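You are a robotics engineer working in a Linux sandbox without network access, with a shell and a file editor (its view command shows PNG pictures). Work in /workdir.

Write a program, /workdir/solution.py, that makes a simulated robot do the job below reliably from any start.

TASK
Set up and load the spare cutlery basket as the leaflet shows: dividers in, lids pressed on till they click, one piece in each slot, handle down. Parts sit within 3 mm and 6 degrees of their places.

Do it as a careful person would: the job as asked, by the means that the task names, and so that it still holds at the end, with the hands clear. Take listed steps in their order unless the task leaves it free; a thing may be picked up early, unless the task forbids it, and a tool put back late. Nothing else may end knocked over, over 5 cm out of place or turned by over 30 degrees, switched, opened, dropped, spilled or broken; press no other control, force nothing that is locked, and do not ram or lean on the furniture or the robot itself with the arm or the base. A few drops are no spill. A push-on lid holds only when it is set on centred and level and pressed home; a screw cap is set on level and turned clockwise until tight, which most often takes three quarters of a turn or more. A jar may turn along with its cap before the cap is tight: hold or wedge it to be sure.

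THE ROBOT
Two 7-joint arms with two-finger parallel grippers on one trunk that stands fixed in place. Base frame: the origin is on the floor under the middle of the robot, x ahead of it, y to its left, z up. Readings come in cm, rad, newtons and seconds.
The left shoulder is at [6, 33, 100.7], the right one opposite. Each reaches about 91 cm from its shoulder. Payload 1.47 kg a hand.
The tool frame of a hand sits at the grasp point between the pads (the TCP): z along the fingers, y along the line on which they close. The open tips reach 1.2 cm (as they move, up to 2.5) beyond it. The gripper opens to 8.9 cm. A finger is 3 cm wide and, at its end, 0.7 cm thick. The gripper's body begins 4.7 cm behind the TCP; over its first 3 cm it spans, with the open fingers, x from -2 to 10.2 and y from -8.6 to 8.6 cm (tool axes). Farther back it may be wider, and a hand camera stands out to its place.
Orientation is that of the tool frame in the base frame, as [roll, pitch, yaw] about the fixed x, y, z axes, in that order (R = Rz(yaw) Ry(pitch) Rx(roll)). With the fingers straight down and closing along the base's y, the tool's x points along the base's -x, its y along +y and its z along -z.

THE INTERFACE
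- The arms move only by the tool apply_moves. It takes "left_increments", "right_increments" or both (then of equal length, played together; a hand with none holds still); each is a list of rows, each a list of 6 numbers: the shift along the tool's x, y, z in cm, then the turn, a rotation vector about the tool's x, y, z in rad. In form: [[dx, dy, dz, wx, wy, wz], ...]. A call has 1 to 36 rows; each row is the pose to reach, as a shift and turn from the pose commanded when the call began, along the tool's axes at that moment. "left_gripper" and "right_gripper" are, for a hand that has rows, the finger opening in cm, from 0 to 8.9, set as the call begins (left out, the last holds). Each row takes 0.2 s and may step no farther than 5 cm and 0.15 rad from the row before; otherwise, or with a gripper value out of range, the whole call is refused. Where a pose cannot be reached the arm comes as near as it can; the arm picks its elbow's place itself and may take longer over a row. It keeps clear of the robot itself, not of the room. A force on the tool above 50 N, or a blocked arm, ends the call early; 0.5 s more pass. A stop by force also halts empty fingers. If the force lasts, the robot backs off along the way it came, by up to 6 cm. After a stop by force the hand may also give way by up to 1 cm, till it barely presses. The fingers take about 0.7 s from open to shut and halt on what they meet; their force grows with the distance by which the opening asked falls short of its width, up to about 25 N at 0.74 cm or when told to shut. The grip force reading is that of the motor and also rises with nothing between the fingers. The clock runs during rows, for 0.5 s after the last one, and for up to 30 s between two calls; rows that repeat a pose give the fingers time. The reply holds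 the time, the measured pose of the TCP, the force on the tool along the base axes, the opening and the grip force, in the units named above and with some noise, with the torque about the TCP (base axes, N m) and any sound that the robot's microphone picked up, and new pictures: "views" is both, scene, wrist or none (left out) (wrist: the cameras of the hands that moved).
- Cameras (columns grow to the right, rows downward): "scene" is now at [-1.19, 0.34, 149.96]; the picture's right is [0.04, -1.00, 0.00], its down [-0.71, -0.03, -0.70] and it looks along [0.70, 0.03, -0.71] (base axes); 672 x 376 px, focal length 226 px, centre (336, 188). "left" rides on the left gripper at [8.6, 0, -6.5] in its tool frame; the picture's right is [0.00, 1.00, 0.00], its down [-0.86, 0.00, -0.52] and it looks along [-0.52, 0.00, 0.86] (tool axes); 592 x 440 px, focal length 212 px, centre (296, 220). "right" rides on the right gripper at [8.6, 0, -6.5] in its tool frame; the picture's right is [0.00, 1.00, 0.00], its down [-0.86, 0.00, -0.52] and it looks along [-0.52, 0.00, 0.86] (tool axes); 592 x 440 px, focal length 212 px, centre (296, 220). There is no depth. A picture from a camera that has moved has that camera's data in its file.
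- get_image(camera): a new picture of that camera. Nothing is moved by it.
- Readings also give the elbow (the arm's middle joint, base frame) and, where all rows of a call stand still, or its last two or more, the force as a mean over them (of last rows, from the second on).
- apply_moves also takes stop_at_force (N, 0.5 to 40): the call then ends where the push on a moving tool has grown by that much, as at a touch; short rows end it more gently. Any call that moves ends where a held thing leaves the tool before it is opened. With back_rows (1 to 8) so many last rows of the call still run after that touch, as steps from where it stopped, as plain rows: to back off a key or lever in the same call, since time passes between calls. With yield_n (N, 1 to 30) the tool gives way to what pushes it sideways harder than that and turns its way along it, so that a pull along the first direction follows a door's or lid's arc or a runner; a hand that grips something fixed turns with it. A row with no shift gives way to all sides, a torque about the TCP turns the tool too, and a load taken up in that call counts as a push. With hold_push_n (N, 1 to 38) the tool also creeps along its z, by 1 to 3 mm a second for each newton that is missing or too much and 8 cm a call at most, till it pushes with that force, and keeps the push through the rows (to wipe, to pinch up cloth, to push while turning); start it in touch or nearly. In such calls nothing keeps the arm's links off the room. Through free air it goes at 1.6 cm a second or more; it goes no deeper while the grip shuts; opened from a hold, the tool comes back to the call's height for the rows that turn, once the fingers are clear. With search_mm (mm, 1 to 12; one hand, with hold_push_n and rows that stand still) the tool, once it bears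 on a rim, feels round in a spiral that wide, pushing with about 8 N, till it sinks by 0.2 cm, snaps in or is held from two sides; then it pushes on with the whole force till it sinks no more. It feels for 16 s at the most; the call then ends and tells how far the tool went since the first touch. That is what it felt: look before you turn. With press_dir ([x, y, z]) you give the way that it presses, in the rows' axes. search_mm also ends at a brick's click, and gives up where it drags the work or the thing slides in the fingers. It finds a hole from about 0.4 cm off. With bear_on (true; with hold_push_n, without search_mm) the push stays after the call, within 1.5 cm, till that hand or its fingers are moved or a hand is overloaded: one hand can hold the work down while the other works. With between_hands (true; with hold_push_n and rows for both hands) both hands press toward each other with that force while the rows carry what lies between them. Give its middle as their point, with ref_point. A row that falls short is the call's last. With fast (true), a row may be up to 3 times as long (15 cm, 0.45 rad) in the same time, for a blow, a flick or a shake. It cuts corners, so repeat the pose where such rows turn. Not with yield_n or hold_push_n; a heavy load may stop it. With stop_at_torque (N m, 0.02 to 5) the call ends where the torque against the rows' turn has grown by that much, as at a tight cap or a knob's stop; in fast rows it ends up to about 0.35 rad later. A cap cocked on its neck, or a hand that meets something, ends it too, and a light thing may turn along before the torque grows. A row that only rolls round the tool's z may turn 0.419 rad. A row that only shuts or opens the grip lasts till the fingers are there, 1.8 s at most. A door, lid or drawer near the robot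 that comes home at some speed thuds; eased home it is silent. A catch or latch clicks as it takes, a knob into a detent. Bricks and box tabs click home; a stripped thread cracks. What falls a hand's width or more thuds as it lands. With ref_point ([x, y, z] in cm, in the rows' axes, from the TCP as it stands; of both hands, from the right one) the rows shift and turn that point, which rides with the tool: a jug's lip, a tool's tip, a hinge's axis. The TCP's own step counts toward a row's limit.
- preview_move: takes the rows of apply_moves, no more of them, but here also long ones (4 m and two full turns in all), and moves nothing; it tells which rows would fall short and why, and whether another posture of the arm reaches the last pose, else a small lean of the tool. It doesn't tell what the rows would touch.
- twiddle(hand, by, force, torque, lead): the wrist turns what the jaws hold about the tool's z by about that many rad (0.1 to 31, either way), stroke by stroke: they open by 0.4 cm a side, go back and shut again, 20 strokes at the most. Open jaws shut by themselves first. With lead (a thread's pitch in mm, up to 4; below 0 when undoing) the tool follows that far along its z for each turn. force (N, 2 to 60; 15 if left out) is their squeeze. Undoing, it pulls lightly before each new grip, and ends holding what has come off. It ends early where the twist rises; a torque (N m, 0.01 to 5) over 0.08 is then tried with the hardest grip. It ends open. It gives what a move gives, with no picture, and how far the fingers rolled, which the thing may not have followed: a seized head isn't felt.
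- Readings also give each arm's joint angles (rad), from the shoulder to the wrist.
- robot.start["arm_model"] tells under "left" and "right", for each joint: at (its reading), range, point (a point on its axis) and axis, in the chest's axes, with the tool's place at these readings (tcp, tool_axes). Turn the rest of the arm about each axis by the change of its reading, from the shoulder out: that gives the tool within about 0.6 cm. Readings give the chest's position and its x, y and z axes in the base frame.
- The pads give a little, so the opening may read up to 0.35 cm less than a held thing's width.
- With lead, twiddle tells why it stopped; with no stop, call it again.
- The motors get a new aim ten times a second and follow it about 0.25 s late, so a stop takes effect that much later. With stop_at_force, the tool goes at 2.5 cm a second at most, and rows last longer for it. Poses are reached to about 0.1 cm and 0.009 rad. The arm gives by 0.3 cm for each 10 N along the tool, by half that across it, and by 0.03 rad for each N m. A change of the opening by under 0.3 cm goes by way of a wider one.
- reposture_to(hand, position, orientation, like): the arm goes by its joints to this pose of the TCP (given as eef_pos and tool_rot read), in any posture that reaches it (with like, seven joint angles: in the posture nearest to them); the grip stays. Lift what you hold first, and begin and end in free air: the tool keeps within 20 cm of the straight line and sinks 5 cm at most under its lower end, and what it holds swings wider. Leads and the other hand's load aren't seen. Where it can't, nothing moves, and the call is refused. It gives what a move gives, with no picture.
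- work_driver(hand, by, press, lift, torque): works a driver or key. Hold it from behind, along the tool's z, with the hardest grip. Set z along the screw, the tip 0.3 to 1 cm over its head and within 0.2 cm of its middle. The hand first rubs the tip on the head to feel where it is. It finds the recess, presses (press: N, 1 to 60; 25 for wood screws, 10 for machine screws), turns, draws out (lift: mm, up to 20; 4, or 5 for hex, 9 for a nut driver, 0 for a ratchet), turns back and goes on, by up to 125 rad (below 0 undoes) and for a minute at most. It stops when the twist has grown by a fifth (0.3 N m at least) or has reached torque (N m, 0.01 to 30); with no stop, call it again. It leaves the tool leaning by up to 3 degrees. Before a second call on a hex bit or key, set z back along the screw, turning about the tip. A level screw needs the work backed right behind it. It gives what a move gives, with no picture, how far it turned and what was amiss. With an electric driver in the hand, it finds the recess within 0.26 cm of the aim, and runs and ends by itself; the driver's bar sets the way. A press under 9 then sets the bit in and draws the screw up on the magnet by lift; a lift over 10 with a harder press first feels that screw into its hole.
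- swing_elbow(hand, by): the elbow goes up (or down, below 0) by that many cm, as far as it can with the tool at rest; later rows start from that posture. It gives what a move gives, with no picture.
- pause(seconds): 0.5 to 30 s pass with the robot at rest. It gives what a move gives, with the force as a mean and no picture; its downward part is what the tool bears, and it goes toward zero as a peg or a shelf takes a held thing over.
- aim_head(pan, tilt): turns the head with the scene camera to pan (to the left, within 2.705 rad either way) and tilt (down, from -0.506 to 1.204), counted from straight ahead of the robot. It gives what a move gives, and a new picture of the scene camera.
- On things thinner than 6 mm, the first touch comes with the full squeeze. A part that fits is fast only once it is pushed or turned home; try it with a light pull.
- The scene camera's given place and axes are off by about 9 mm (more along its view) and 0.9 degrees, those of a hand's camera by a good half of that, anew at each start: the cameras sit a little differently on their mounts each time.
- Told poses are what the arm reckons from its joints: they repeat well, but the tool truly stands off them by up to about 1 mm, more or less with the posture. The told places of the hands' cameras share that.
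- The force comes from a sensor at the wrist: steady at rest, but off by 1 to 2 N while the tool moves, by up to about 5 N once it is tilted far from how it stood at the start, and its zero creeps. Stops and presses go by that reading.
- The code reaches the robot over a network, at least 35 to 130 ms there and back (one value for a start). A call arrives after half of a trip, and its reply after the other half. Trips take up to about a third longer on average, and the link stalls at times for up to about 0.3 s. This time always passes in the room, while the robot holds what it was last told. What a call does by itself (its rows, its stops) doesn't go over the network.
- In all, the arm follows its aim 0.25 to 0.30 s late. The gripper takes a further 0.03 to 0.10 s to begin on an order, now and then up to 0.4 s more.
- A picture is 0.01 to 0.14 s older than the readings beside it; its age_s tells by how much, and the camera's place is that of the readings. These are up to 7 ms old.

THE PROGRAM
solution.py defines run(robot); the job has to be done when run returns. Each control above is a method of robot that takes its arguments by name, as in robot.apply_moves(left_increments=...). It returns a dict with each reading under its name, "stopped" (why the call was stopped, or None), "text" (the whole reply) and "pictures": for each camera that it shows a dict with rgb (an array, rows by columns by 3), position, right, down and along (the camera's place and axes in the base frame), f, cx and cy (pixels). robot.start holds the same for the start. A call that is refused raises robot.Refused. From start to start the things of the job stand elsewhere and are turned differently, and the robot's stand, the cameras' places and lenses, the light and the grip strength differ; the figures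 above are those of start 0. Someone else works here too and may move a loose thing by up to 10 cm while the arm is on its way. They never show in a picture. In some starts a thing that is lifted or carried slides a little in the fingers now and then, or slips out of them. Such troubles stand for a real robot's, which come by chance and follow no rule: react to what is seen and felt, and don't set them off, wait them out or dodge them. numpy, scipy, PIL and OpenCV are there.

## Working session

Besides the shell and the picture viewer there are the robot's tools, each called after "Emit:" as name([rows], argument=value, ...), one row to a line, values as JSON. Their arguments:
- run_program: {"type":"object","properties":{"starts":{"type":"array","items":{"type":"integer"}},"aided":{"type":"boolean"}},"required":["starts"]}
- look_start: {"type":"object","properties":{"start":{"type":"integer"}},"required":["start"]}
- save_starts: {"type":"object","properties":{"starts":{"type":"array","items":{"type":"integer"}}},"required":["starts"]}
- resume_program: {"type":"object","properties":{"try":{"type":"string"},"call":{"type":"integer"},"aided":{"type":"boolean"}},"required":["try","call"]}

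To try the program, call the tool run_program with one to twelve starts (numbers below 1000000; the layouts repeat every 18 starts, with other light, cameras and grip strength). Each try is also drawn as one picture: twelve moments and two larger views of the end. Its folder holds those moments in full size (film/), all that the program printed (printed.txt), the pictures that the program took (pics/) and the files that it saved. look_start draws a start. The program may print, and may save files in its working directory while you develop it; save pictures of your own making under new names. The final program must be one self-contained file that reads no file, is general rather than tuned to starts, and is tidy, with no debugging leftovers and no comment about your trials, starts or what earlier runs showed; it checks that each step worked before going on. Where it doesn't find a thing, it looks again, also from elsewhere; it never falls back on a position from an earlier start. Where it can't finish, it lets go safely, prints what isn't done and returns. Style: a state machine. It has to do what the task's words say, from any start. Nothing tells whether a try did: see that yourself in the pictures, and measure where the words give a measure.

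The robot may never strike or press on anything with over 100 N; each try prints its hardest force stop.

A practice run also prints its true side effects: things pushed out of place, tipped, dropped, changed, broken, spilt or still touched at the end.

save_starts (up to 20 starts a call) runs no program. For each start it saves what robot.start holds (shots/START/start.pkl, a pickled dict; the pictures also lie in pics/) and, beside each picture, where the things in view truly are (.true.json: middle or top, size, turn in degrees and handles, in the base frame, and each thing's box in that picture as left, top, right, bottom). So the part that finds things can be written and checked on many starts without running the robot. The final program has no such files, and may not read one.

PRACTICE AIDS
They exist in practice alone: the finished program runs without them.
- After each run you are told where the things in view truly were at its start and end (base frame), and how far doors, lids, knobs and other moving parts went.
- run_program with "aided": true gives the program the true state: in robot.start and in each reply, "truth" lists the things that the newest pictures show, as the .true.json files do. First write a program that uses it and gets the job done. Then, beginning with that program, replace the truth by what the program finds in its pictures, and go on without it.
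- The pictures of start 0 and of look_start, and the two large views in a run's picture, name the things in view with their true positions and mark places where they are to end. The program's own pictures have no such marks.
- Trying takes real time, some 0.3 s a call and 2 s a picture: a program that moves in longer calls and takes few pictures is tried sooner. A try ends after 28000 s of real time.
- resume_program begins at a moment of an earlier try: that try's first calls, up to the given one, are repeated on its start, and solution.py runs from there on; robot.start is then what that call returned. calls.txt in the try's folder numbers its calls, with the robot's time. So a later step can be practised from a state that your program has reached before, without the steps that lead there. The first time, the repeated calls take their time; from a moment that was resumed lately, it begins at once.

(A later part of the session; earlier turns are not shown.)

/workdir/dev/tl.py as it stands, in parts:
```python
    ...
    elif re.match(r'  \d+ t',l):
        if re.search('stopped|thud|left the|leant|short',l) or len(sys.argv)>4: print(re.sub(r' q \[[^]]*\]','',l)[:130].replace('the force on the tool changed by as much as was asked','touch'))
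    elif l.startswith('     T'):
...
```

View /workdir/tmp/a.png

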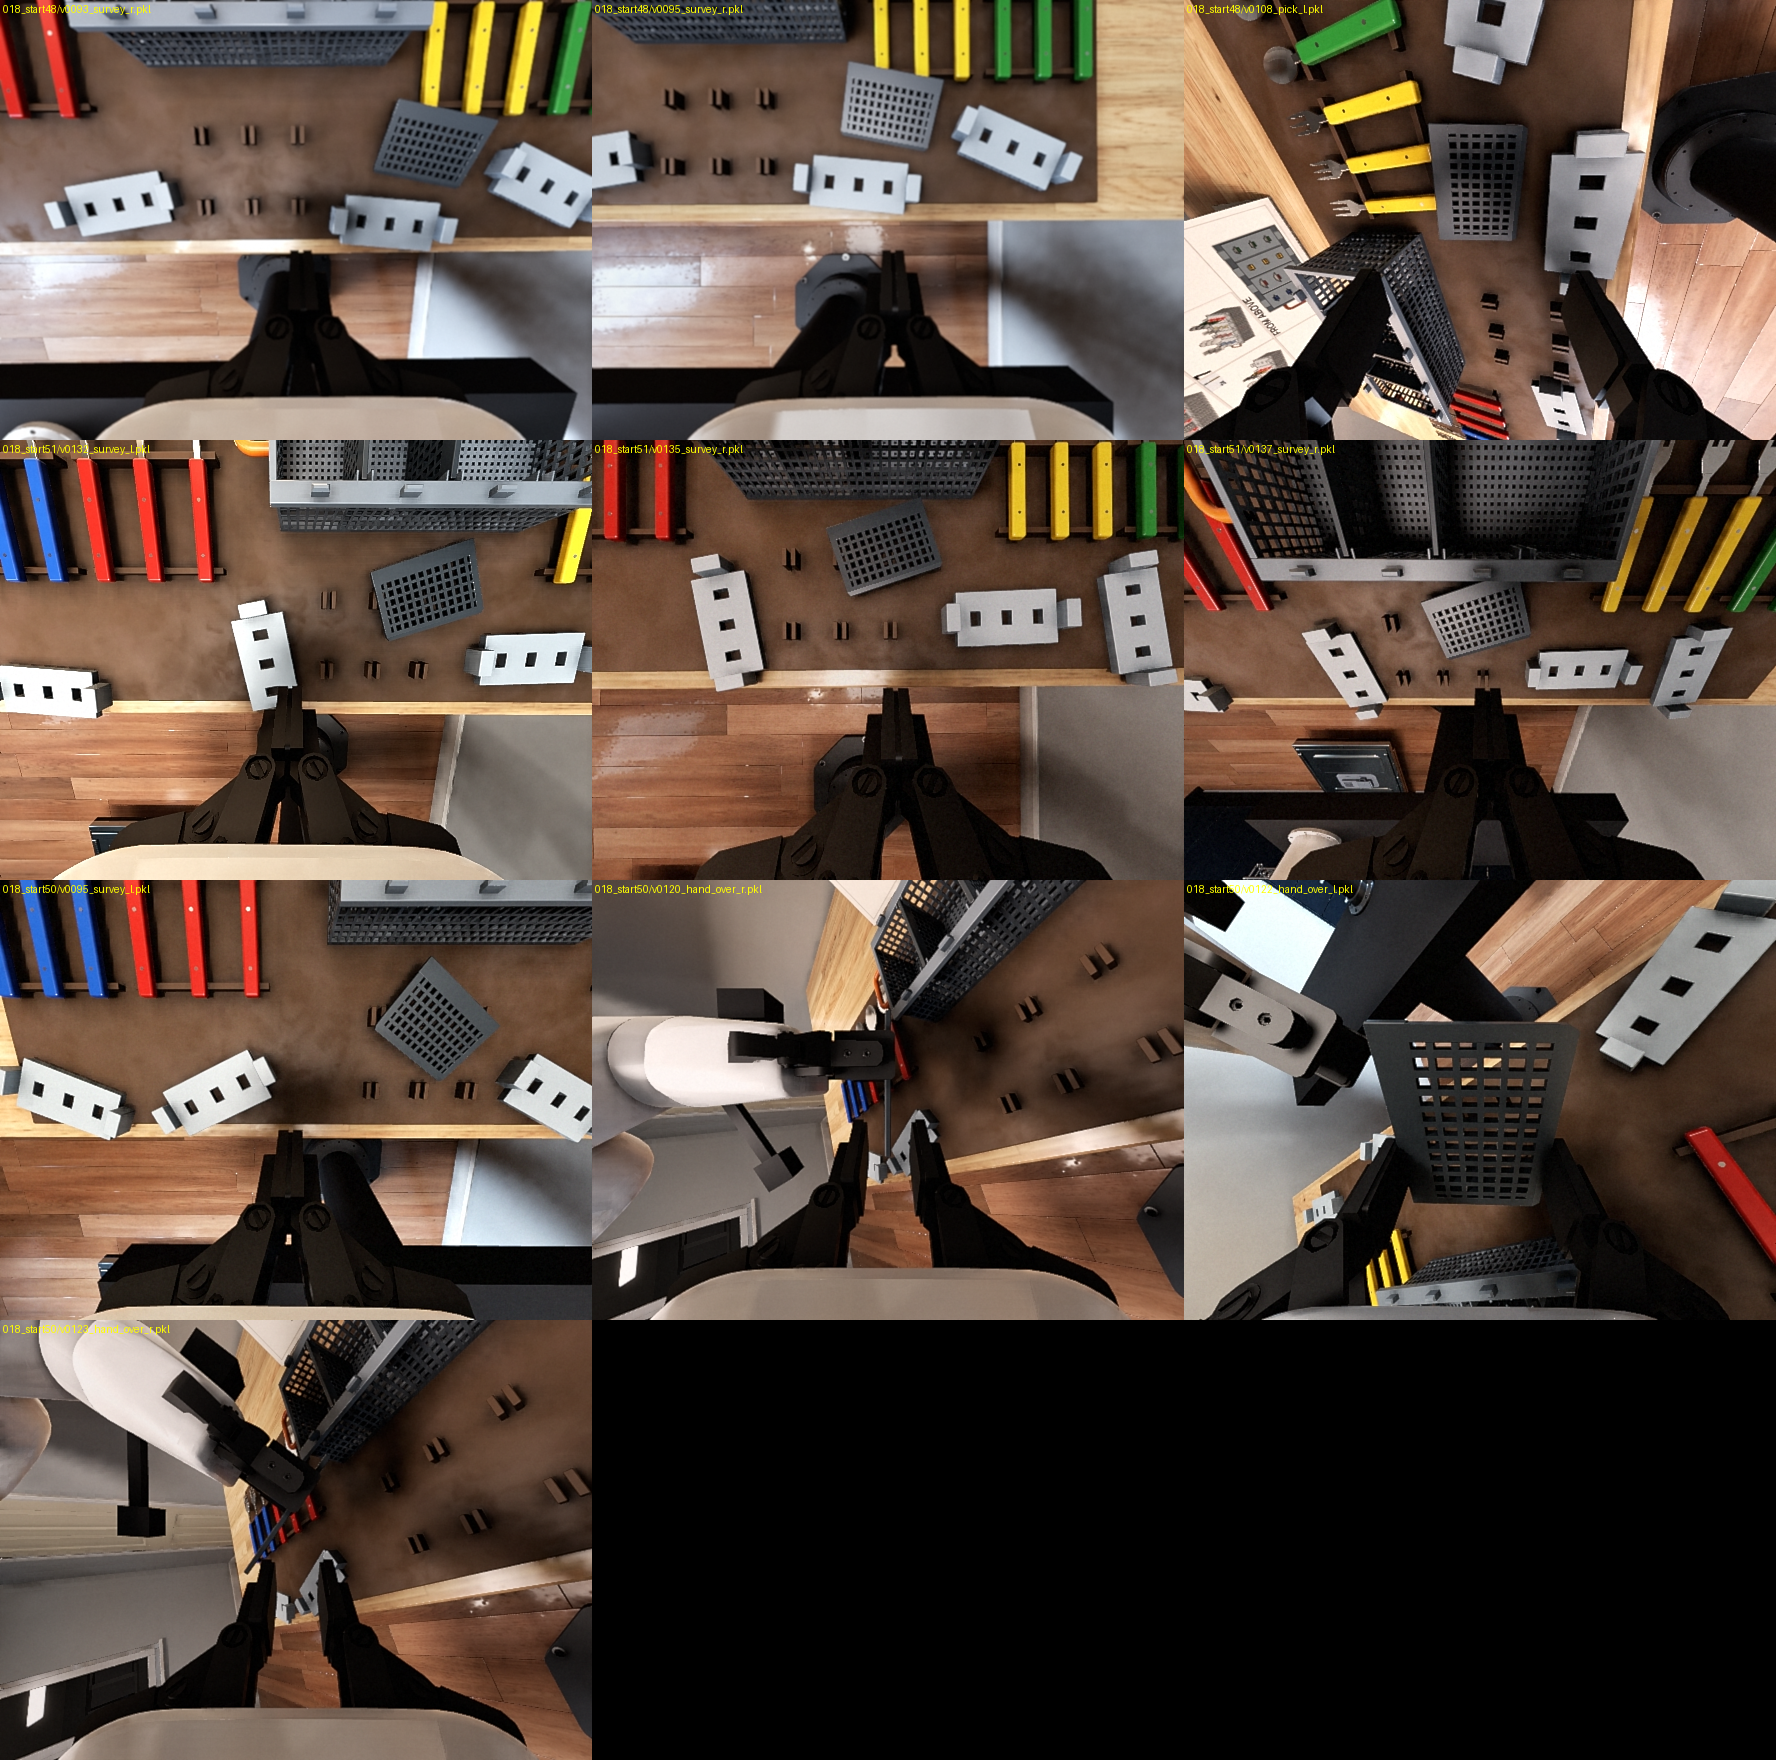

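```bash
cd /workdir; python3 dev/tl.py 018_start52 50 265 | grep -v 'mesh\|plate \|spots'; echo; echo 55;  python3 dev/tl.py 018_start55 90 246 | grep -v 'mesh\|plate \|spots'
```

```text
 DROP [ 0.01 -1.35 0.72] [ 3.74 0. -0.83]
divider 2: made-up slip
== survey divider 2 (call 69
     T  [47.5, -8.6, 77.8] -90.0 36 [74.8, 80.9]
     T  [48.0, -10.9, 78.4] -90.0 5 [74.8, 82.1]
 fit Plate share 0.53 at [47.37 -6.44 74.84] [33.07 1.08 0.38]
 loose divider [47.37 -6.44 74.84 33.07 1.08 0.38] [47.44 -8.43 77.9 ]
 loose divider [ 47.94 -11.08 74.79 -0. 0.03 -0.03] [ 47.94 -11.08 78.44]
 plan right [ 47.94 -11.08 74.79 -0. 0.03 -0.03] cost 9.74 (0, np.int64(6), False) None
== pick divider 2 (call 78
     T  [47.5, -8.6, 77.8] -90.0 36 [74.8, 80.9]
     T  [48.0, -10.9, 78.4] -90.0 5 [74.8, 82.1]
 fit divider share 0.83 at [ 47.93 -11.09 74.79] [ 0. -0. -0.32]
== insert_divider divider 2 (call 85
     T  [47.5, -9.6, 76.3] -90.0 68 [74.7, 77.8]
     T  [46.7, -7.5, 88.3] -90.0 0 [84.7, 92.0]
 HELD divider truth - model [ 0.08 -0.01 -0.08] truth -90.0 0 model [-0.09 -0. 0.17]
 fit divider share 0.58 at [46.58 -7.84 84.71] [-0.09 0.01 -0.09]
     T  [64.2, -7.1, 88.3] -90.0 0 [84.7, 92.0]
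 HELD divider truth - model [ 0.12 0.36 -0.06] truth -90.0 0 model [-0.09 0.01 -0.09]
  92 t195 r app 13 [64.32, -6.96, 91.04] F [-0.4, -0.5, 0.4] w 0.4 stopped in row 9 (right hand): the force on the tool changed by
     T  [46.6, -7.5, 88.2] -90.0 0 [84.5, 91.8]
 HELD divider truth - model [0.07 0.3 0.01] truth -90.0 0 model [-0.09 -0.1 0.03]
 fit divider share 0.62 at [47.04 -7.8 84.51] [-0.09 -0.08 0.02]
     T  [63.8, -7.1, 88.3] -90.0 0 [84.7, 92.0]
 HELD divider truth - model [-0.43 0.33 -0.01] truth -90.0 0 model [-0.09 -0.08 -0.04]
  98 t204 r app 13 [63.87, -6.96, 91.04] F [-0.5, -0.7, 0.5] w 0.4 stopped in row 8 (right hand): the force on the tool changed by
     T  [46.7, -7.6, 88.3] -90.0 0 [84.7, 92.0]
 HELD divider truth - model [-0.36 0.26 -0.03] truth -90.0 0 model [ 0.44 0.04 -0.04]
 fit divider share 0.62 at [47.11 -7.86 84.66] [0.44 0.06 0.1 ]
     T  [63.8, -7.0, 88.3] -90.0 0 [84.7, 92.0]
 HELD divider truth - model [-0.46 0.37 0.01] truth -90.0 0 model [-0.21 0.17 0.15]
  104 t212 r app 13 [63.68, -6.97, 91.08] F [-0.1, -0.5, 0.2] w 0.4 stopped in row 9 (right hand): the force on the tool changed b
     T  [46.7, -7.4, 88.1] -90.0 0 [84.4, 91.8]
 HELD divider truth - model [-0.4 0.38 -0.01] truth -90.0 0 model [ 0.04 -0.23 -0.36]
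 fit divider share 0.65 at [47.05 -7.76 84.45] [ 0.03 -0.23 -0.21]
     T  [63.9, -6.9, 88.3] -90.0 0 [84.6, 92.0]
 HELD divider truth - model [-0.36 0.35 0.04] truth -90.0 0 model [ 0.03 -0.23 -0.1 ]
  110 t221 r app 13 [63.78, -6.81, 91.07] F [-0.7, -1.0, 0.8] w 0.4 stopped in row 8 (right hand): the force on the tool changed b
     T  [46.6, -7.4, 88.2] -90.0 0 [84.5, 91.9]
 HELD divider truth - model [-0.46 0.29 0.07] truth -90.0 0 model [-0.02 -0.23 -0.1 ]
 fit divider share 0.65 at [47.06 -7.71 84.5 ] [-0.02 -0.24 -0.33]
     T  [63.8, -6.9, 88.3] -90.0 0 [84.6, 91.9]
 HELD divider truth - model [-0.38 0.37 0.07] truth -90.0 0 model [-0.02 -0.06 0.19]
  116 t230 r app 13 [63.77, -6.97, 91.03] F [0.3, -0.4, 0.8] w 0.4 stopped in row 8 (right hand): the force on the tool changed by
divider 2: the divider does not go into its grooves
== lay_down divider 2 (call 119
  122 t239 r app 17 [47.58, 0.08, 84.71] F [-0.5, -0.8, 0.8] w 0.4 stopped in row 4 (right hand): the force on the tool changed by
 plan right [47.97 -0.25 74.8 0. 0. 0.16] cost 3.03 (0, np.int64(0), False) None
== pick divider 2 (call 124
     T  [47.5, -9.6, 76.3] -90.0 68 [74.7, 77.8]
     T  [47.6, 0.1, 79.8] -90.0 0 [76.2, 83.5]
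 fit divider share 0.78 at [47.47 0.16 74.8 ] [-0. -0.01 0.46]
== insert_divider divider 2 (call 130
     T  [47.5, -9.6, 76.3] -90.0 68 [74.7, 77.8]
     T  [46.9, -7.2, 89.8] -90.0 0 [86.1, 93.5]
 HELD divider truth - model [ 0.17 -0. 1.44] truth -90.0 0 model [ 0.2 -0.07 0.17]
 fit divider share 0.84 at [46.78 -7.03 84.72] [ 0.2 -0.06 -0.26]
     T  [64.3, -7.6, 89.8] -89.0 0 [86.1, 93.5]
 HELD divider truth - model [ 0.1 -0.19 1.43] truth -89.0 0 model [-0.09 0.11 0.07]
 fit divider share 0.85 at [64.35 -7.2 74.98] [-0.05 -1.95 3.03]
== survey divider 3 (call 148
     T  [47.5, -9.6, 76.3] -90.0 68 [74.7, 77.8]
 fit Plate share 0.57 at [47.42 -6.17 74.79] [65.1 0.72 0.45]
 loose divider [47.42 -6.17 74.79 65.1 0.72 0.45] [47.46 -9.48 76.32]
 plan right [47.42 -6.17 74.79 65.1 0.72 0.45] cost 2.64 (180, np.int64(5), False) None
== pick divider 3 (call 157
     T  [47.5, -9.6, 76.3] -90.0 68 [74.7, 77.8]
 fit Plate share 0.55 at [47.37 -6.03 74.85] [ -65.49 -0.69 -179.21]
  163 t316 r app 9 [47.45, -14.43, 78.66] F [-2.6, -0.4, 3.0] w 2.36 stopped in row 6 (right hand): the force on the tool changed 
divider 3: the fingers met something above the divider
== survey divider 3 (call 178
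     T  [47.5, -9.6, 76.3] -90.0 68 [74.7, 77.8]
 fit Plate share 0.63 at [47.51 -6.2 74.8 ] [-65.56 -1.41 179.52]
 loose divider [ 47.51 -6.2 74.8 -65.56 -1.41 179.52] [47.52 -9.52 76.31]
 plan right [ 47.51 -6.2 74.8 -65.56 -1.41 179.52] cost 2.69 (180, np.int64(3), False) None
== pick divider 3 (call 187
     T  [47.5, -9.6, 76.3] -90.0 68 [74.7, 77.8]
 fit Plate share 0.52 at [47.53 -5.95 74.79] [66.16 0.98 0.16]
 plan right [47.53 -5.95 74.79 66.16 0.98 0.16] cost 3.84 (180, np.int64(4), False) None
== pick divider 3 (call 191
     T  [47.5, -9.6, 76.3] -90.0 68 [74.7, 77.8]
 fit Plate share 0.89 at [47.7 -5.93 74.82] [-65.92 -0.3 179.82]
  197 t390 r app 9 [48.36, -14.85, 78.83] F [0.0, -0.8, 1.4] w 2.39 stopped in row 6 (right hand): the force on the tool changed b
divider 3: the fingers met something above the divider
== survey divider 3 (call 212
     T  [47.5, -9.6, 76.3] -90.0 68 [74.7, 77.8]
 fit Plate share 0.66 at [ 47.52 -12.85 77.87] [-114.74 1.22 -0.46]
 loose divider [47.51 -6.22 74.82 65.26 1.22 -0.46] [47.51 -9.53 76.34]
 plan right [47.51 -6.22 74.82 65.26 1.22 -0.46] cost 4.14 (180, np.int64(5), False) None
== pick divider 3 (call 221
     T  [47.5, -9.6, 76.3] -90.0 68 [74.7, 77.8]
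 fit Plate share 0.63 at [47.38 -6. 74.83] [ -65.53 -1.26 -179.94]
  227 t465 r app 9 [47.41, -14.42, 78.67] F [-1.8, 0.4, 2.4] w 2.36 stopped in row 5 (right hand): the force on the tool changed b
divider 3: the fingers met something above the divider
== survey divider 3 (call 242
     T  [47.5, -9.6, 76.3] -90.0 68 [74.7, 77.8]
 fit Plate share 0.62 at [ 47.52 -12.84 77.82] [-114.15 1.67 -0.38]
 loose divider [47.47 -6.18 74.84 65.85 1.67 -0.38] [47.49 -9.51 76.33]
 plan right [47.47 -6.18 74.84 65.85 1.67 -0.38] cost 4.19 (0, np.int64(3), False) None
== pick divider 3 (call 251
     T  [47.5, -9.6, 76.3] -90.0 68 [74.7, 77.8]
 fit Plate share 0.62 at [47.42 -5.91 74.86] [66.63 0.56 -0.66]
 plan right [47.42 -5.91 74.86 66.63 0.56 -0.66] cost 4.62 (0, np.int64(37), False) (array([ -2.15, 0. , 7.16, 180. , -28. , 0. ]), array([ 48.83, -15
== pick divider 3 (call 255
     T  [47.5, -9.6, 76.3] -90.0 68 [74.7, 77.8]
 fit Plate share 0.82 at [47.65 -6.23 74.87] [66.99 1.19 -0.95]
  262 t547 r app 14 [49.18, -9.58, 76.73] F [-0.7, -0.4, 2.1] w 8.71 stopped in row 13 (right hand): the force on the tool changed
divider 3: the fingers did not get hold of the divider

55
 DROP [ 4.97 -7.65 4.87] [-8.73 5.88 4.08]
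  97 t200 r app 1 [57.32, -13.26, 93.07] F [-0.1, -0.1, 0.0] w 2.88 heard: thud
divider 3: made-up slip
== survey divider 3 (call 113
     T  [57.3, -9.7, 75.7] -84.0 78 [74.7, 76.7]
 fit Plate share 0.75 at [ 57.6 -13.25 74.75] [-75.88 0.07 5.6 ]
 loose divider [ 57.6 -13.25 74.75 -75.88 0.07 5.6 ] [57.26 -9.73 75.64]
 plan left [ 57.6 -13.25 74.75 -75.88 0.07 5.6 ] cost 1.83 (180, np.int64(17), False) (array([ -2.15, 0. , 7.16, 180. , -28. , 0. ]), array([ 54.3 , 1
== pick divider 3 (call 122
     T  [57.3, -9.7, 75.7] -84.0 78 [74.7, 76.7]
 fit Plate share 0.60 at [ 57.83 -13.09 74.73] [ 76.71 -0.84 -173.9 ]
  128 t269 l app 14 [53.97, -9.99, 76.13] F [-0.8, -0.4, 0.4] w 8.68 stopped in row 12 (left hand): the force on the tool changed 
divider 3: the fingers did not get hold of the divider
== survey divider 3 (call 149
     T  [57.8, -10.9, 75.0] -78.0 90 [74.8, 75.2]
 fit Plate share 0.80 at [ 58.29 -14.5 74.84] [-88.63 0.58 6.84]
 loose divider [ 58.29 -14.5 74.84 -88.63 0.58 6.84] [ 57.86 -10.88 74.93]
 plan left [ 58.29 -14.5 74.84 -88.63 0.58 6.84] cost 1.50 (180, np.int64(15), False) (array([ -2.15, 0. , 7.16, 180. , -28. , 0. ]), array([ 54.3 , 1
== pick divider 3 (call 159
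     T  [57.8, -10.9, 75.0] -78.0 90 [74.8, 75.2]
 fit Plate share 0.84 at [ 58.39 -14.41 74.83] [ 89.08 -0.8 -173.06]
  165 t360 l app 14 [54.52, -11.36, 76.16] F [-1.9, 0.0, 1.6] w 8.71 stopped in row 13 (left hand): the force on the tool changed 
divider 3: the fingers did not get hold of the divider
== survey divider 3 (call 186
     T  [58.1, -11.5, 75.0] -77.0 90 [74.8, 75.2]
 fit Plate share 0.83 at [ 58.73 -15.14 74.89] [-88.94 1.02 8.18]
 loose divider [ 58.73 -15.14 74.89 -88.94 1.02 8.18] [ 58.21 -11.52 74.96]
 plan left [ 58.73 -15.14 74.89 -88.94 1.02 8.18] cost 3.48 (180, np.int64(15), False) (array([ -2.15, 0. , 7.16, 180. , -28. , 0. ]), array([ 54.3 , 
== pick divider 3 (call 196
     T  [58.1, -11.5, 75.0] -77.0 90 [74.8, 75.2]
 fit Plate share 0.85 at [ 58.74 -15.05 74.84] [ 89.32 -0.81 -172.21]
  203 t453 l app 14 [54.88, -12.02, 76.12] F [-1.0, 0.5, 0.8] w 8.68 stopped in row 14 (left hand): the force on the tool changed 
== hand_over divider 3 (call 206
     T  [53.2, 7.5, 87.9] 64.0 56 [85.7, 90.2]
 HELD divider truth - model [0.17 0.01 0.06] truth 64.0 56 model [ 55.13 0. -25.1 ]
 HELD divider truth - model [0.17 0.01 0.06] truth 64.0 56 model [ 55.13 0. -25.1 ]
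 fit Plate share 0.78 at [54.21 10.43 85.83] [ 55.43 -1.08 -25.01]
     T  [53.2, 7.5, 87.9] 67.0 55 [85.5, 90.2]
 HELD divider truth - model [ 0.31 -0.2 0.06] truth 67.0 55 model [ 55.38 -1.13 -24.82]
 fit Plate share 0.71 at [54.21 10.37 85.78] [ 55.4 -1.18 -24.91]
== insert_divider divider 3 (call 219
divider 3: reposture_to was refused: it found no way there; nothing moved
== lay_down divider 3 (call 225
  228 t491 r app 17 [50.77, -0.49, 82.39] F [-0.3, 0.1, -0.4] w 0.4 stopped in row 8 (right hand): the force on the tool changed b
 plan right [52.93 -0.47 74.78 0. 0. 0.19] cost 3.02 (0, np.int64(0), False) None
== pick divider 3 (call 230
     T  [53.2, -0.5, 78.4] 90.0 0 [74.8, 82.1]
 fit divider share 0.95 at [53.12 -0.52 74.8 ] [0. 0.02 0.01]
 fit divider share 0.95 at [53.11 -0.52 74.79] [0. 0.05 0.01]
== insert_divider divider 3 (call 236
     T  [51.7, -8.4, 88.3] 90.0 0 [84.6, 92.0]
 HELD divider truth - model [ 0.14 -0.02 -0.01] truth 90.0 0 model [0.09 0.1 0.02]
 fit divider share 0.43 at [51.55 -8.45 84.65] [0.09 0.1 0.02]
     T  [69.2, -8.4, 88.4] 90.0 0 [84.7, 92.0]
 HELD divider truth - model [ 0.12 -0.02 -0.04] truth 90.0 0 model [ 0.09 -0.01 0.13]
  243 t517 r app 20 [67.51, -8.13, 82.59] F [-0.2, -0.2, 0.3] w 0.4 stopped in row 20 (right hand): the force on the tool changed 
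 fit divider share 0.97 at [68.23 -8.16 75.08] [ 0. 0.1 -2.56]
real 1071.042466878891 cpu 98.063339039
```

```bash
cd /workdir; p(){ grep -E "^  ($2) t" runs/018_start$1/log.txt | sed -E 's/ q \[[^]]*\]//; s/the force on the tool changed by as much as was asked/touch/' | cut -c1-150; echo; }; p 55 '12[7-9]|13[01]'; p 55 '16[4-8]'; p 55 '20[2-6]'; p 52 '26[1-4]'; p 52 '30[8-9]|31[01]'; p 56 '13[5-8]'; p 50 '10[7-9]|11[01]'; for s in 49 53 54 56 57 58; do echo $s; python3 dev/tl.py 018_start$s 36 300 | grep -v 'mesh\|plate \|spots\|fit \|HELD\|loose\|== insert' | cut -c1-110 | head -42; done
```

```text
  127 t266 l app 4 [54.0, -9.96, 79.31] F [-0.7, -0.4, -0.4] w 8.68
  128 t269 l app 14 [53.97, -9.99, 76.13] F [-0.8, -0.4, 0.4] w 8.68 stopped in row 12 (left hand): touch; the commanded pose now lies on the row's li
  129 t270 l app 2 [53.98, -9.88, 76.67] F [-0.9, -0.6, 0.2] w 8.68
  130 t272 l app 1 [54.29, -9.9, 77.73] F [-7.0, 8.6, 18.5] w 5.12
  131 t274 l app 1 [54.32, -9.95, 77.68] F [-0.8, -0.2, -0.1] w 6.31

  164 t357 l app 4 [54.44, -11.25, 79.43] F [-0.9, 0.0, -0.5] w 8.68
  165 t360 l app 14 [54.52, -11.36, 76.16] F [-1.9, 0.0, 1.6] w 8.71 stopped in row 13 (left hand): touch; the commanded pose now lies on the row's li
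  166 t362 l app 2 [54.52, -11.1, 76.66] F [-0.8, -0.7, -0.6] w 8.68
  167 t363 l app 1 [54.59, -11.58, 77.6] F [-0.7, -2.9, 10.0] w 0.0
  168 t365 l app 1 [54.64, -11.54, 77.71] F [-0.2, 0.8, 1.8] w 1.15

  202 t450 l app 4 [54.8, -11.94, 79.43] F [-0.2, -0.6, -0.2] w 8.68
  203 t453 l app 14 [54.88, -12.02, 76.12] F [-1.0, 0.5, 0.8] w 8.68 stopped in row 14 (left hand): touch; the commanded pose now lies on the row's li
  204 t454 l app 2 [54.79, -11.95, 76.65] F [-0.2, -0.2, 0.0] w 8.68
  205 t456 l app 1 [54.8, -11.96, 76.69] F [-0.3, -0.4, -0.2] w 7.32
  206 t458 l app 6 [54.77, -11.9, 82.62] F [-0.4, -0.2, -0.3] w 7.32

  261 t544 r app 4 [49.17, -9.07, 79.99] F [-0.6, -0.7, 0.2] w 8.68
  262 t547 r app 14 [49.18, -9.58, 76.73] F [-0.7, -0.4, 2.1] w 8.71 stopped in row 13 (right hand): touch; the commanded pose now lies on the row's l
  263 t548 r app 2 [49.1, -9.45, 77.24] F [-0.6, -0.8, -0.2] w 8.68
  264 t550 r app 1 [49.27, -9.98, 78.18] F [-8.2, -14.0, 20.0] w 5.49

  308 t656 r app 4 [49.33, -8.94, 80.04] F [-0.4, -0.7, 0.1] w 8.68
  309 t659 r app 14 [49.32, -9.46, 76.85] F [-0.2, -0.8, 1.3] w 8.71 stopped in row 13 (right hand): touch; the commanded pose now lies on the row's l
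  310 t660 r app 2 [49.36, -9.34, 77.32] F [-0.2, -0.7, -0.4] w 8.68
  311 t662 r app 1 [49.48, -9.95, 78.28] F [-8.0, -14.7, 21.2] w 5.52

  135 t318 l app 4 [44.28, 12.07, 81.31] F [-0.3, -0.3, -0.5] w 8.72
  136 t322 l app 14 [44.18, 12.97, 77.49] F [-0.3, 0.0, -0.3] w 8.72
  137 t323 l app 2 [44.25, 12.68, 78.35] F [-0.5, -0.2, -0.6] w 8.72
  138 t324 l app 1 [44.34, 12.25, 78.52] F [2.2, -8.3, -0.1] w 7.56

  107 t240 l app 3 [51.05, 5.8, 80.33] F [-0.1, 0.2, 0.5] w 8.67
  108 t243 l app 14 [51.64, 5.33, 77.36] F [-0.1, 0.4, 1.5] w 8.67 stopped in row 12 (left hand): touch; the commanded pose now lies on the row's line
  109 t244 l app 2 [51.5, 5.54, 77.93] F [0.1, 0.1, -0.1] w 8.67
  110 t245 l app 1 [51.5, 5.52, 77.91] F [0.4, 0.4, 2.1] w 7.29
  111 t247 l app 5 [51.46, 5.48, 83.9] F [0.4, 0.4, 0.1] w 7.29

49
     T  [41.7, 3.7, 88.4] -90.0 0 [84.8, 92.1]
     T  [59.2, 3.7, 88.4] -90.0 0 [84.8, 92.1]
  44 t111 l app 20 [58.65, 3.55, 82.57] F [0.2, -0.1, 0.7] w 0.4 stopped in row 20 (left hand): the force on t
 plan right [43.03 -0.51 74.8 -0. -0.01 -0.01] cost 3.04 (0, np.int64(0), False) None
== pick divider 2 (call 47
 DROP [ 0.97 -0.64 -0.51] [-2.04 0. 1.54]
divider 2: made-up slip
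== survey divider 2 (call 74
     T  [43.0, -1.1, 79.3] -88.0 12 [74.7, 83.9]
 plan right [ 43.65 -1.37 75.63 3.81 10.13 -178.37] cost 3.08 (0, np.int64(0), False) None
== pick divider 2 (call 85
     T  [43.0, -1.1, 79.3] -88.0 12 [74.7, 83.9]
     T  [41.6, -2.3, 88.4] 90.0 1 [84.6, 92.1]
     T  [59.2, -2.5, 88.4] 90.0 1 [84.7, 92.2]
  100 t232 r app 20 [58.68, -2.36, 82.58] F [-0.3, -0.2, 1.2] w 0.4 stopped in row 20 (right hand): the force 
 plan right [42.97 -5.69 74.79 0. 0.04 0.06] cost 3.04 (0, np.int64(0), False) None
== pick divider 3 (call 103
     T  [41.9, -8.2, 88.4] -90.0 0 [84.7, 92.0]
     T  [59.3, -8.3, 88.4] -90.0 0 [84.8, 92.1]
  116 t258 r app 20 [58.6, -8.26, 82.59] F [0.0, -0.1, 1.2] w 0.4 stopped in row 20 (right hand): the force on
real 571.382269859314 cpu 48.256088168
53
     T  [61.7, 8.6, 88.4] -90.0 0 [84.7, 92.1]
     T  [79.1, 8.6, 88.4] -91.0 0 [84.7, 92.1]
 plan left [62.85 4.36 74.78 -0. 0.05 -0.12] cost 3.87 (0, np.int64(1), False) None
== pick divider 2 (call 48
 DROP [-0.96 -0.99 0.64] [-1.22 0. -1.72]
divider 2: made-up slip
 plan left [61.93 3.61 74.78 -0. 0.03 -1.9 ] cost 5.36 (0, np.int64(1), False) None
== pick divider 2 (call 71
     T  [62.1, 3.6, 78.5] -92.0 2 [74.8, 82.1]
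     T  [61.7, 2.6, 88.4] -90.0 0 [84.8, 92.1]
     T  [79.1, 2.7, 88.4] -90.0 0 [84.7, 92.1]
 plan right [62.84 -0.78 74.8 -0. 0. -0.21] cost 3.86 (0, np.int64(1), False) None
== pick divider 3 (call 89
     T  [61.7, -3.4, 88.3] -90.0 0 [84.7, 92.0]
     T  [79.1, -3.5, 88.3] -91.0 0 [84.6, 92.0]
real 487.72640204429626 cpu 46.324305872
54
     T  [61.8, -1.3, 88.3] -90.0 0 [84.7, 92.0]
     T  [78.9, -1.2, 88.2] -90.0 0 [84.6, 91.9]
 plan right [63.09 -5.43 74.79 -0. 0.02 0.46] cost 3.86 (0, np.int64(1), False) None
== pick divider 2 (call 47
 DROP [ 0.4 0.5 -1.2] [ 2.02 0. -2.67]
divider 2: made-up slip
== survey divider 2 (call 70
     T  [62.3, -5.9, 76.4] -65.0 90 [76.2, 76.6]
     T  [63.0, -10.9, 78.4] -90.0 4 [74.8, 82.1]
 plan right [ 63.08 -11.08 74.79 0. 0.04 0.4 ] cost 4.86 (0, np.int64(1), False) None
== pick divider 2 (call 79
     T  [62.3, -5.9, 76.4] -65.0 90 [76.2, 76.6]
     T  [63.0, -10.9, 78.4] -90.0 4 [74.8, 82.1]
     T  [62.3, -5.9, 76.4] -31.0 90 [76.2, 76.6]
     T  [61.8, -7.2, 88.4] -90.0 0 [84.8, 92.1]
     T  [79.2, -7.2, 88.3] -90.0 0 [84.6, 91.9]
== survey divider 3 (call 104
     T  [62.3, -5.9, 76.4] -31.0 90 [76.2, 76.6]
 plan left [62.76 -2.3 76.45 90.54 -0.59 -7.62] cost 4.16 (0, np.int64(31), False) (array([ -2.15, 0. , 7.16, 
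== pick divider 3 (call 113
     T  [62.3, -5.9, 76.4] -31.0 90 [76.2, 76.6]
== hand_over divider 3 (call 124
     T  [63.5, 2.4, 87.9] -117.0 55 [85.5, 90.2]
     T  [63.5, 2.4, 87.8] -117.0 54 [85.5, 90.2]
     T  [62.2, -13.4, 88.2] -90.0 0 [84.6, 91.9]
     T  [79.2, -13.4, 88.3] -90.0 0 [84.7, 92.0]
real 652.1208200454712 cpu 63.060119752
56
 DROP [-0.35 0.75 -0.4 ] [0.2 0. 1.7]
divider 1: made-up slip
== survey divider 1 (call 54
     T  [47.6, 13.6, 76.5] -42.0 78 [74.7, 78.4]
== survey divider 1 (call 81
     T  [47.6, 13.6, 76.5] -42.0 78 [74.7, 78.4]
 plan left [47.71 4.55 74.79 0. 0.09 0.06] cost 4.03 (0, np.int64(0), False) None
== pick divider 1 (call 92
     T  [47.6, 13.6, 76.5] -42.0 78 [74.7, 78.4]
     T  [47.6, 13.6, 76.5] -42.0 78 [74.7, 78.4]
     T  [46.6, 8.6, 88.4] -90.0 0 [84.7, 92.0]
     T  [64.2, 8.6, 88.4] -90.0 0 [84.7, 92.1]
== survey divider 2 (call 118
     T  [47.6, 13.6, 76.5] -42.0 78 [74.7, 78.4]
 plan left [ 47.68 9.94 75.64 -76.08 10.69 7.98] cost 3.69 (180, np.int64(20), False) (array([ -2.15, 0. , 7.1
== pick divider 2 (call 130
     T  [47.6, 13.6, 76.5] -42.0 78 [74.7, 78.4]
divider 2: the fingers did not get hold of the divider
== survey divider 2 (call 153
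     T  [47.9, 13.4, 76.5] -39.0 78 [74.7, 78.3]
 plan left [47.79 -0.78 74.75 -0.34 -0.33 -0.23] cost 3.03 (0, np.int64(0), False) None
== pick divider 2 (call 175
     T  [47.9, 13.4, 76.5] -39.0 78 [74.7, 78.3]
     T  [46.6, 2.6, 88.3] -90.0 0 [84.6, 92.0]
     T  [64.2, 2.6, 88.4] -90.0 0 [84.8, 92.1]
== survey divider 3 (call 201
     T  [47.9, 13.4, 76.5] -39.0 78 [74.7, 78.3]
 plan left [ 48.33 9.78 75.61 -76.2 7.83 13.13] cost 3.85 (180, np.int64(20), False) (array([ -2.15, 0. , 7.16
== pick divider 3 (call 213
     T  [47.9, 13.4, 76.5] -39.0 78 [74.7, 78.3]
== hand_over divider 3 (call 222
     T  [47.4, 12.6, 87.8] 68.0 57 [85.5, 90.0]
     T  [49.3, 11.8, 87.8] 63.0 55 [85.5, 90.2]
     T  [49.3, 11.8, 87.9] 63.0 55 [85.5, 90.2]
divider 3: reposture_to was refused: it found no way there; nothing moved
== lay_down divider 3 (call 244
  247 t554 r app 17 [44.98, 4.56, 83.25] F [-0.1, 0.2, 1.2] w 0.4 stopped in row 5 (right hand): the force on 
 plan right [47.7 4.57 74.8 0. 0. 0.02] cost 3.03 (0, np.int64(0), False) None
== pick divider 3 (call 249
     T  [49.7, 4.3, 78.4] 90.0 4 [74.8, 82.1]
divider 3: the divider is not where it was
== survey divider 3 (call 269
57
 DROP [-0.57 0.62 -0.48] [3.56 0. 1.1 ]
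divider 1: made-up slip
== survey divider 1 (call 54
     T  [47.3, -3.3, 76.0] -90.0 73 [74.7, 77.3]
divider 1: reposture_to was refused: it found no way there; nothing moved
== survey divider 1 (call 87
     T  [47.3, -3.3, 76.0] -90.0 73 [74.7, 77.3]
 plan right [47.33 0.26 74.79 68.91 0.77 -0.11] cost 1.81 (180, np.int64(19), False) (array([ -2.15, 0. , 7.16
== pick divider 1 (call 99
     T  [47.3, -3.3, 76.0] -90.0 73 [74.7, 77.3]
 plan right [ 47.24 0.16 74.58 -69.24 -0.22 179.94] cost 4.27 (0, np.int64(21), False) (array([ -2.15, 0. , 7.
== pick divider 1 (call 102
     T  [47.3, -3.3, 76.0] -90.0 73 [74.7, 77.3]
  106 t236 r app 14 [43.74, -3.19, 76.48] F [0.5, 0.0, 1.1] w 8.72 stopped in row 12 (right hand): the force o
== hand_over divider 1 (call 109
     T  [47.9, -18.5, 91.9] 114.0 38 [88.9, 94.9]
     T  [48.0, -10.6, 78.5] -90.0 3 [74.8, 82.1]
     T  [49.2, -18.0, 92.2] 114.0 36 [89.0, 95.3]
     T  [49.1, -18.0, 92.2] 114.0 36 [89.0, 95.3]
     T  [50.2, -17.4, 91.8] 115.0 36 [88.7, 94.9]
     T  [50.2, -17.4, 91.8] 115.0 35 [88.7, 94.9]
     T  [49.6, -6.3, 88.4] 90.0 0 [84.7, 92.0]
     T  [48.0, -10.6, 78.5] -90.0 3 [74.8, 82.1]
     T  [67.2, -6.3, 88.3] 90.0 0 [84.7, 92.0]
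  137 t278 l app 13 [61.94, -6.59, 89.72] F [-0.6, 0.8, 2.7] w 0.41 stopped in row 9 (left hand): the force on
     T  [67.1, -6.5, 88.5] 90.0 0 [84.9, 92.2]
  143 t289 l app 13 [62.13, -6.43, 89.69] F [-0.5, 0.7, 2.8] w 0.41 stopped in row 9 (left hand): the force on
     T  [49.6, -6.2, 88.4] 90.0 0 [84.7, 92.0]
     T  [67.1, -6.5, 88.6] 89.0 0 [84.9, 92.3]
  149 t298 l app 13 [61.89, -6.32, 89.65] F [-0.2, 1.0, 2.6] w 0.41 stopped in row 10 (left hand): the force o
     T  [49.5, -6.3, 88.4] 90.0 0 [84.7, 92.1]
     T  [67.1, -6.6, 88.6] 89.0 1 [84.9, 92.3]
  155 t306 l app 13 [61.9, -6.43, 89.66] F [-0.2, 0.5, 1.7] w 0.41 stopped in row 10 (left hand): the force on
     T  [49.6, -6.3, 88.5] 90.0 1 [84.8, 92.1]
     T  [67.2, -6.5, 88.7] 89.0 0 [85.1, 92.4]
  161 t316 l app 13 [61.91, -6.49, 89.66] F [-0.5, 0.9, 2.6] w 0.41 stopped in row 11 (left hand): the force o
divider 1: the divider does not go into its grooves
== lay_down divider 1 (call 164
  167 t326 l app 17 [45.69, -5.18, 81.93] F [-0.3, 0.2, 1.6] w 0.41 stopped in row 12 (left hand): the force o
 plan left [47.95 -5.26 74.78 0. 0. 0.16] cost 3.08 (180, np.int64(0), False) None
== pick divider 1 (call 169
     T  [50.9, -5.4, 78.5] 90.0 2 [74.8, 82.1]
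58
 DROP [ 2.04 -4.63 3.3 ] [ 5.67 0.85 28.84]
divider 1: made-up slip
== survey divider 1 (call 55
     T  [63.6, 0.6, 76.7] -96.0 82 [75.3, 78.0]
     T  [63.0, -5.7, 78.5] -90.0 3 [74.8, 82.1]
== survey divider 1 (call 80
     T  [63.6, 0.6, 76.7] -96.0 82 [75.3, 78.0]
     T  [63.0, -5.7, 78.5] -90.0 3 [74.8, 82.1]
 plan right [63.04 -5.81 74.8 -0. 0.02 0.23] cost 4.95 (0, np.int64(1), False) None
== pick divider 1 (call 90
     T  [63.6, 0.6, 76.7] -96.0 82 [75.3, 78.0]
     T  [63.0, -5.7, 78.5] -90.0 3 [74.8, 82.1]
     T  [63.6, 0.7, 76.7] -96.0 82 [75.3, 78.0]
     T  [62.0, -1.3, 88.3] -90.0 0 [84.6, 92.0]
     T  [79.2, -1.4, 88.4] -90.0 0 [84.7, 92.1]
== survey divider 2 (call 115
     T  [63.6, 0.7, 76.7] -96.0 82 [75.3, 78.0]
 plan right [ 60.73 -1.53 76.05 81.71 -7.68 129.9 ] cost 6.94 (0, np.int64(41), True) None
== pick divider 2 (call 124
     T  [63.6, 0.7, 76.7] -96.0 82 [75.3, 78.0]
  129 t278 r app 14 [64.62, -0.58, 76.34] F [0.3, -0.2, 0.9] w 8.71 stopped in row 14 (right hand): the force 
== lay_down divider 2 (call 132
divider 2: there is no way to lay the divider down
== lay_down divider 2 (call 134
divider 2: there is no way to lay the divider down
== lay_down divider 2 (call 136
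divider 2: there is no way to lay the divider down
== lay_down divider 2 (call 138
divider 2: there is no way to lay the divider down
== lay_down divider 2 (call 140
divider 2: there is no way to lay the divider down
== lay_down divider 2 (call 141
divider 2: there is no way to lay the divider down
== lay_down divider 2 (call 142
divider 2: there is no way to lay the divider down
== lay_down divider 2 (call 143
divider 2: there is no way to lay the divider down
== finish divider 2 (call 143
Not done: divider 2, divider 3, lid 1, lid 2, lid 3, lid 4, dinner fork 1, dinner fork 2, dinner fork 3, soup 
The right hand stays where it is: there is no way to lay the divider down
real 727.9862463474274 cpu 91.37210798
```

```bash
cd /workdir; p(){ grep -E "^  ($2) t" runs/018_start$1/log.txt | sed -E 's/F \[[^]]*\]//; s/the force on the tool changed by as much as was asked/touch/' | cut -c1-130; grep -E "^ *($2)\b" runs/018_start$1/calls.txt | cut -c1-250; echo; }; p 55 '21[6-9]|22[0-4]'; p 57 '7[0-4]'; p 52 '42[7-9]|430'; python3 dev/tl.py 018_start59 50 60 v| cut -c1-170; python3 dev/tl.py 018_start58 120 126 | cut -c1-200
```

```text
  216 t476 r app 1 [49.7, 6.01, 89.8]  w 0.4 q [0.9, 0.4, 0.0, 2.4, 0.4, -0.8, 1.1]
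  217 t477 l app 1 [56.65, 6.89, 89.27]  w 8.71 q [0.2, 0.5, 0.1, 1.7, 0.6, 1.2, -0.5]
  218 t478 l app 4 [58.33, 10.62, 95.03]  w 8.71 q [0.1, 0.5, 0.1, 1.6, 0.6, 1.3, -0.4]
  220 t481 l rep  [34.87, 44.31, 105.32]  w 8.71 q [-0.4, -0.7, -0.1, 2.4, 0.2, 1.3, -1.2]
  222 t483 r rep  [49.52, 1.22, 90.52]  w 0.4 q [0.4, 0.2, 0.1, 2.5, -0.3, -0.4, 1.3]
  224 t484 r app 1 [49.54, 1.22, 90.5]  w 0.4 q [0.4, 0.2, 0.1, 2.5, -0.3, -0.4, 1.3]
216 475.8 s apply_moves
217 476.8 s apply_moves
218 478.3 s apply_moves
219 478.4 s get_image
220 480.8 s reposture_to
221 482.9 s reposture_to
222 483.8 s apply_moves
223 484.9 s apply_moves
224 487.4 s reposture_to

  71 t158 r rep  [27.15, 13.73, 92.42]  w 0.0 q [1.1, 0.2, 0.2, 1.9, -0.5, 1.1, 1.4]
  72 t160 r rep  [26.04, 21.99, 90.62]  w 0.0 q [1.3, 0.4, 0.1, 1.7, -0.5, 1.1, 1.6]
  74 t161 r app 1 [26.05, 21.99, 90.62]  w 1.19 q [1.3, 0.4, 0.1, 1.7, -0.5, 1.1, 1.6]
70 158.4 s reposture_to
71 159.6 s reposture_to
72 160.7 s apply_moves
73 162.1 s apply_moves
74 163.1 s apply_moves

  428 t952 r rep  [27.62, 16.89, 92.41]  w 0.0 q [1.2, 0.3, 0.1, 1.8, -0.4, 1.1, 1.4]
  429 t953 r rep  [26.53, 25.69, 90.62]  w 0.0 q [1.4, 0.6, 0.0, 1.5, -0.5, 1.1, 1.6]
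427 951.6 s reposture_to
428 952.8 s reposture_to
429 954.6 s apply_moves
430 956.0 s apply_moves

  50 t121 l app 4 [47.25, 4.68, 85.13] F [-0.1, 0.2, 0.1] w 2.41
  51 t124 l app 9 [47.19, 4.57, 82.18] F [0.0, 0.3, 0.1] w 2.41
  52 t125 l app 1 [47.18, 4.56, 82.18] F [-0.2, -0.2, 0.0] w 0.4
  53 t127 l app 5 [47.22, 4.67, 88.15] F [-0.1, 0.2, 0.0] w 0.4
== insert_divider divider 2 (call 53
  54 t128 l rep  [46.07, 2.73, 92.07] F [-0.3, 0.4, -0.3] w 0.4
     T  [46.9, 2.7, 88.3] -90.0 0 [84.7, 92.0]
 HELD divider truth - model [ 0.2 -0.03 -0.05] truth -90.0 0 model [ 0.09 0.1 -0.09]
 fit divider share 0.75 at [46.78 2.84 84.71] [ 0.09 0.1 -0.1 ]
  56 t131 l app 7 [63.5, 2.64, 92.06] F [-0.3, 0.2, -0.1] w 0.0 stopped in row 7 (left hand): the held thing left the tool; the co
divider 2: the part slipped out of the fingers
     T  [63.6, 0.7, 76.7] -96.0 82 [75.3, 78.0]
 plate [ 63.66 0.63 76.16 -97.64 -3.76 127.6 ]
 fit Plate share 0.79 at [66.36 3. 77.09] [-98.29 -7.68 129.9 ]
 mesh 0.121
 mesh 0.692
 mesh 0.692
 loose divider [ 60.73 -1.53 76.05 81.71 -7.68 129.9 ] [63.54 0.73 76.57]
 loose divider [ 63.07 -10.66 74.79 0. 0.03 0.05] [ 63.07 -10.66 78.44]
 plan right [ 60.73 -1.53 76.05 81.71 -7.68 129.9 ] cost 6.94 (0, np.int64(41), True) None
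== pick divider 2 (call 124
     T  [63.6, 0.7, 76.7] -96.0 82 [75.3, 78.0]
 fit Plate share 0.89 at [60.8 -1.71 76.06] [ 81.9 -8.04 129.99]
```

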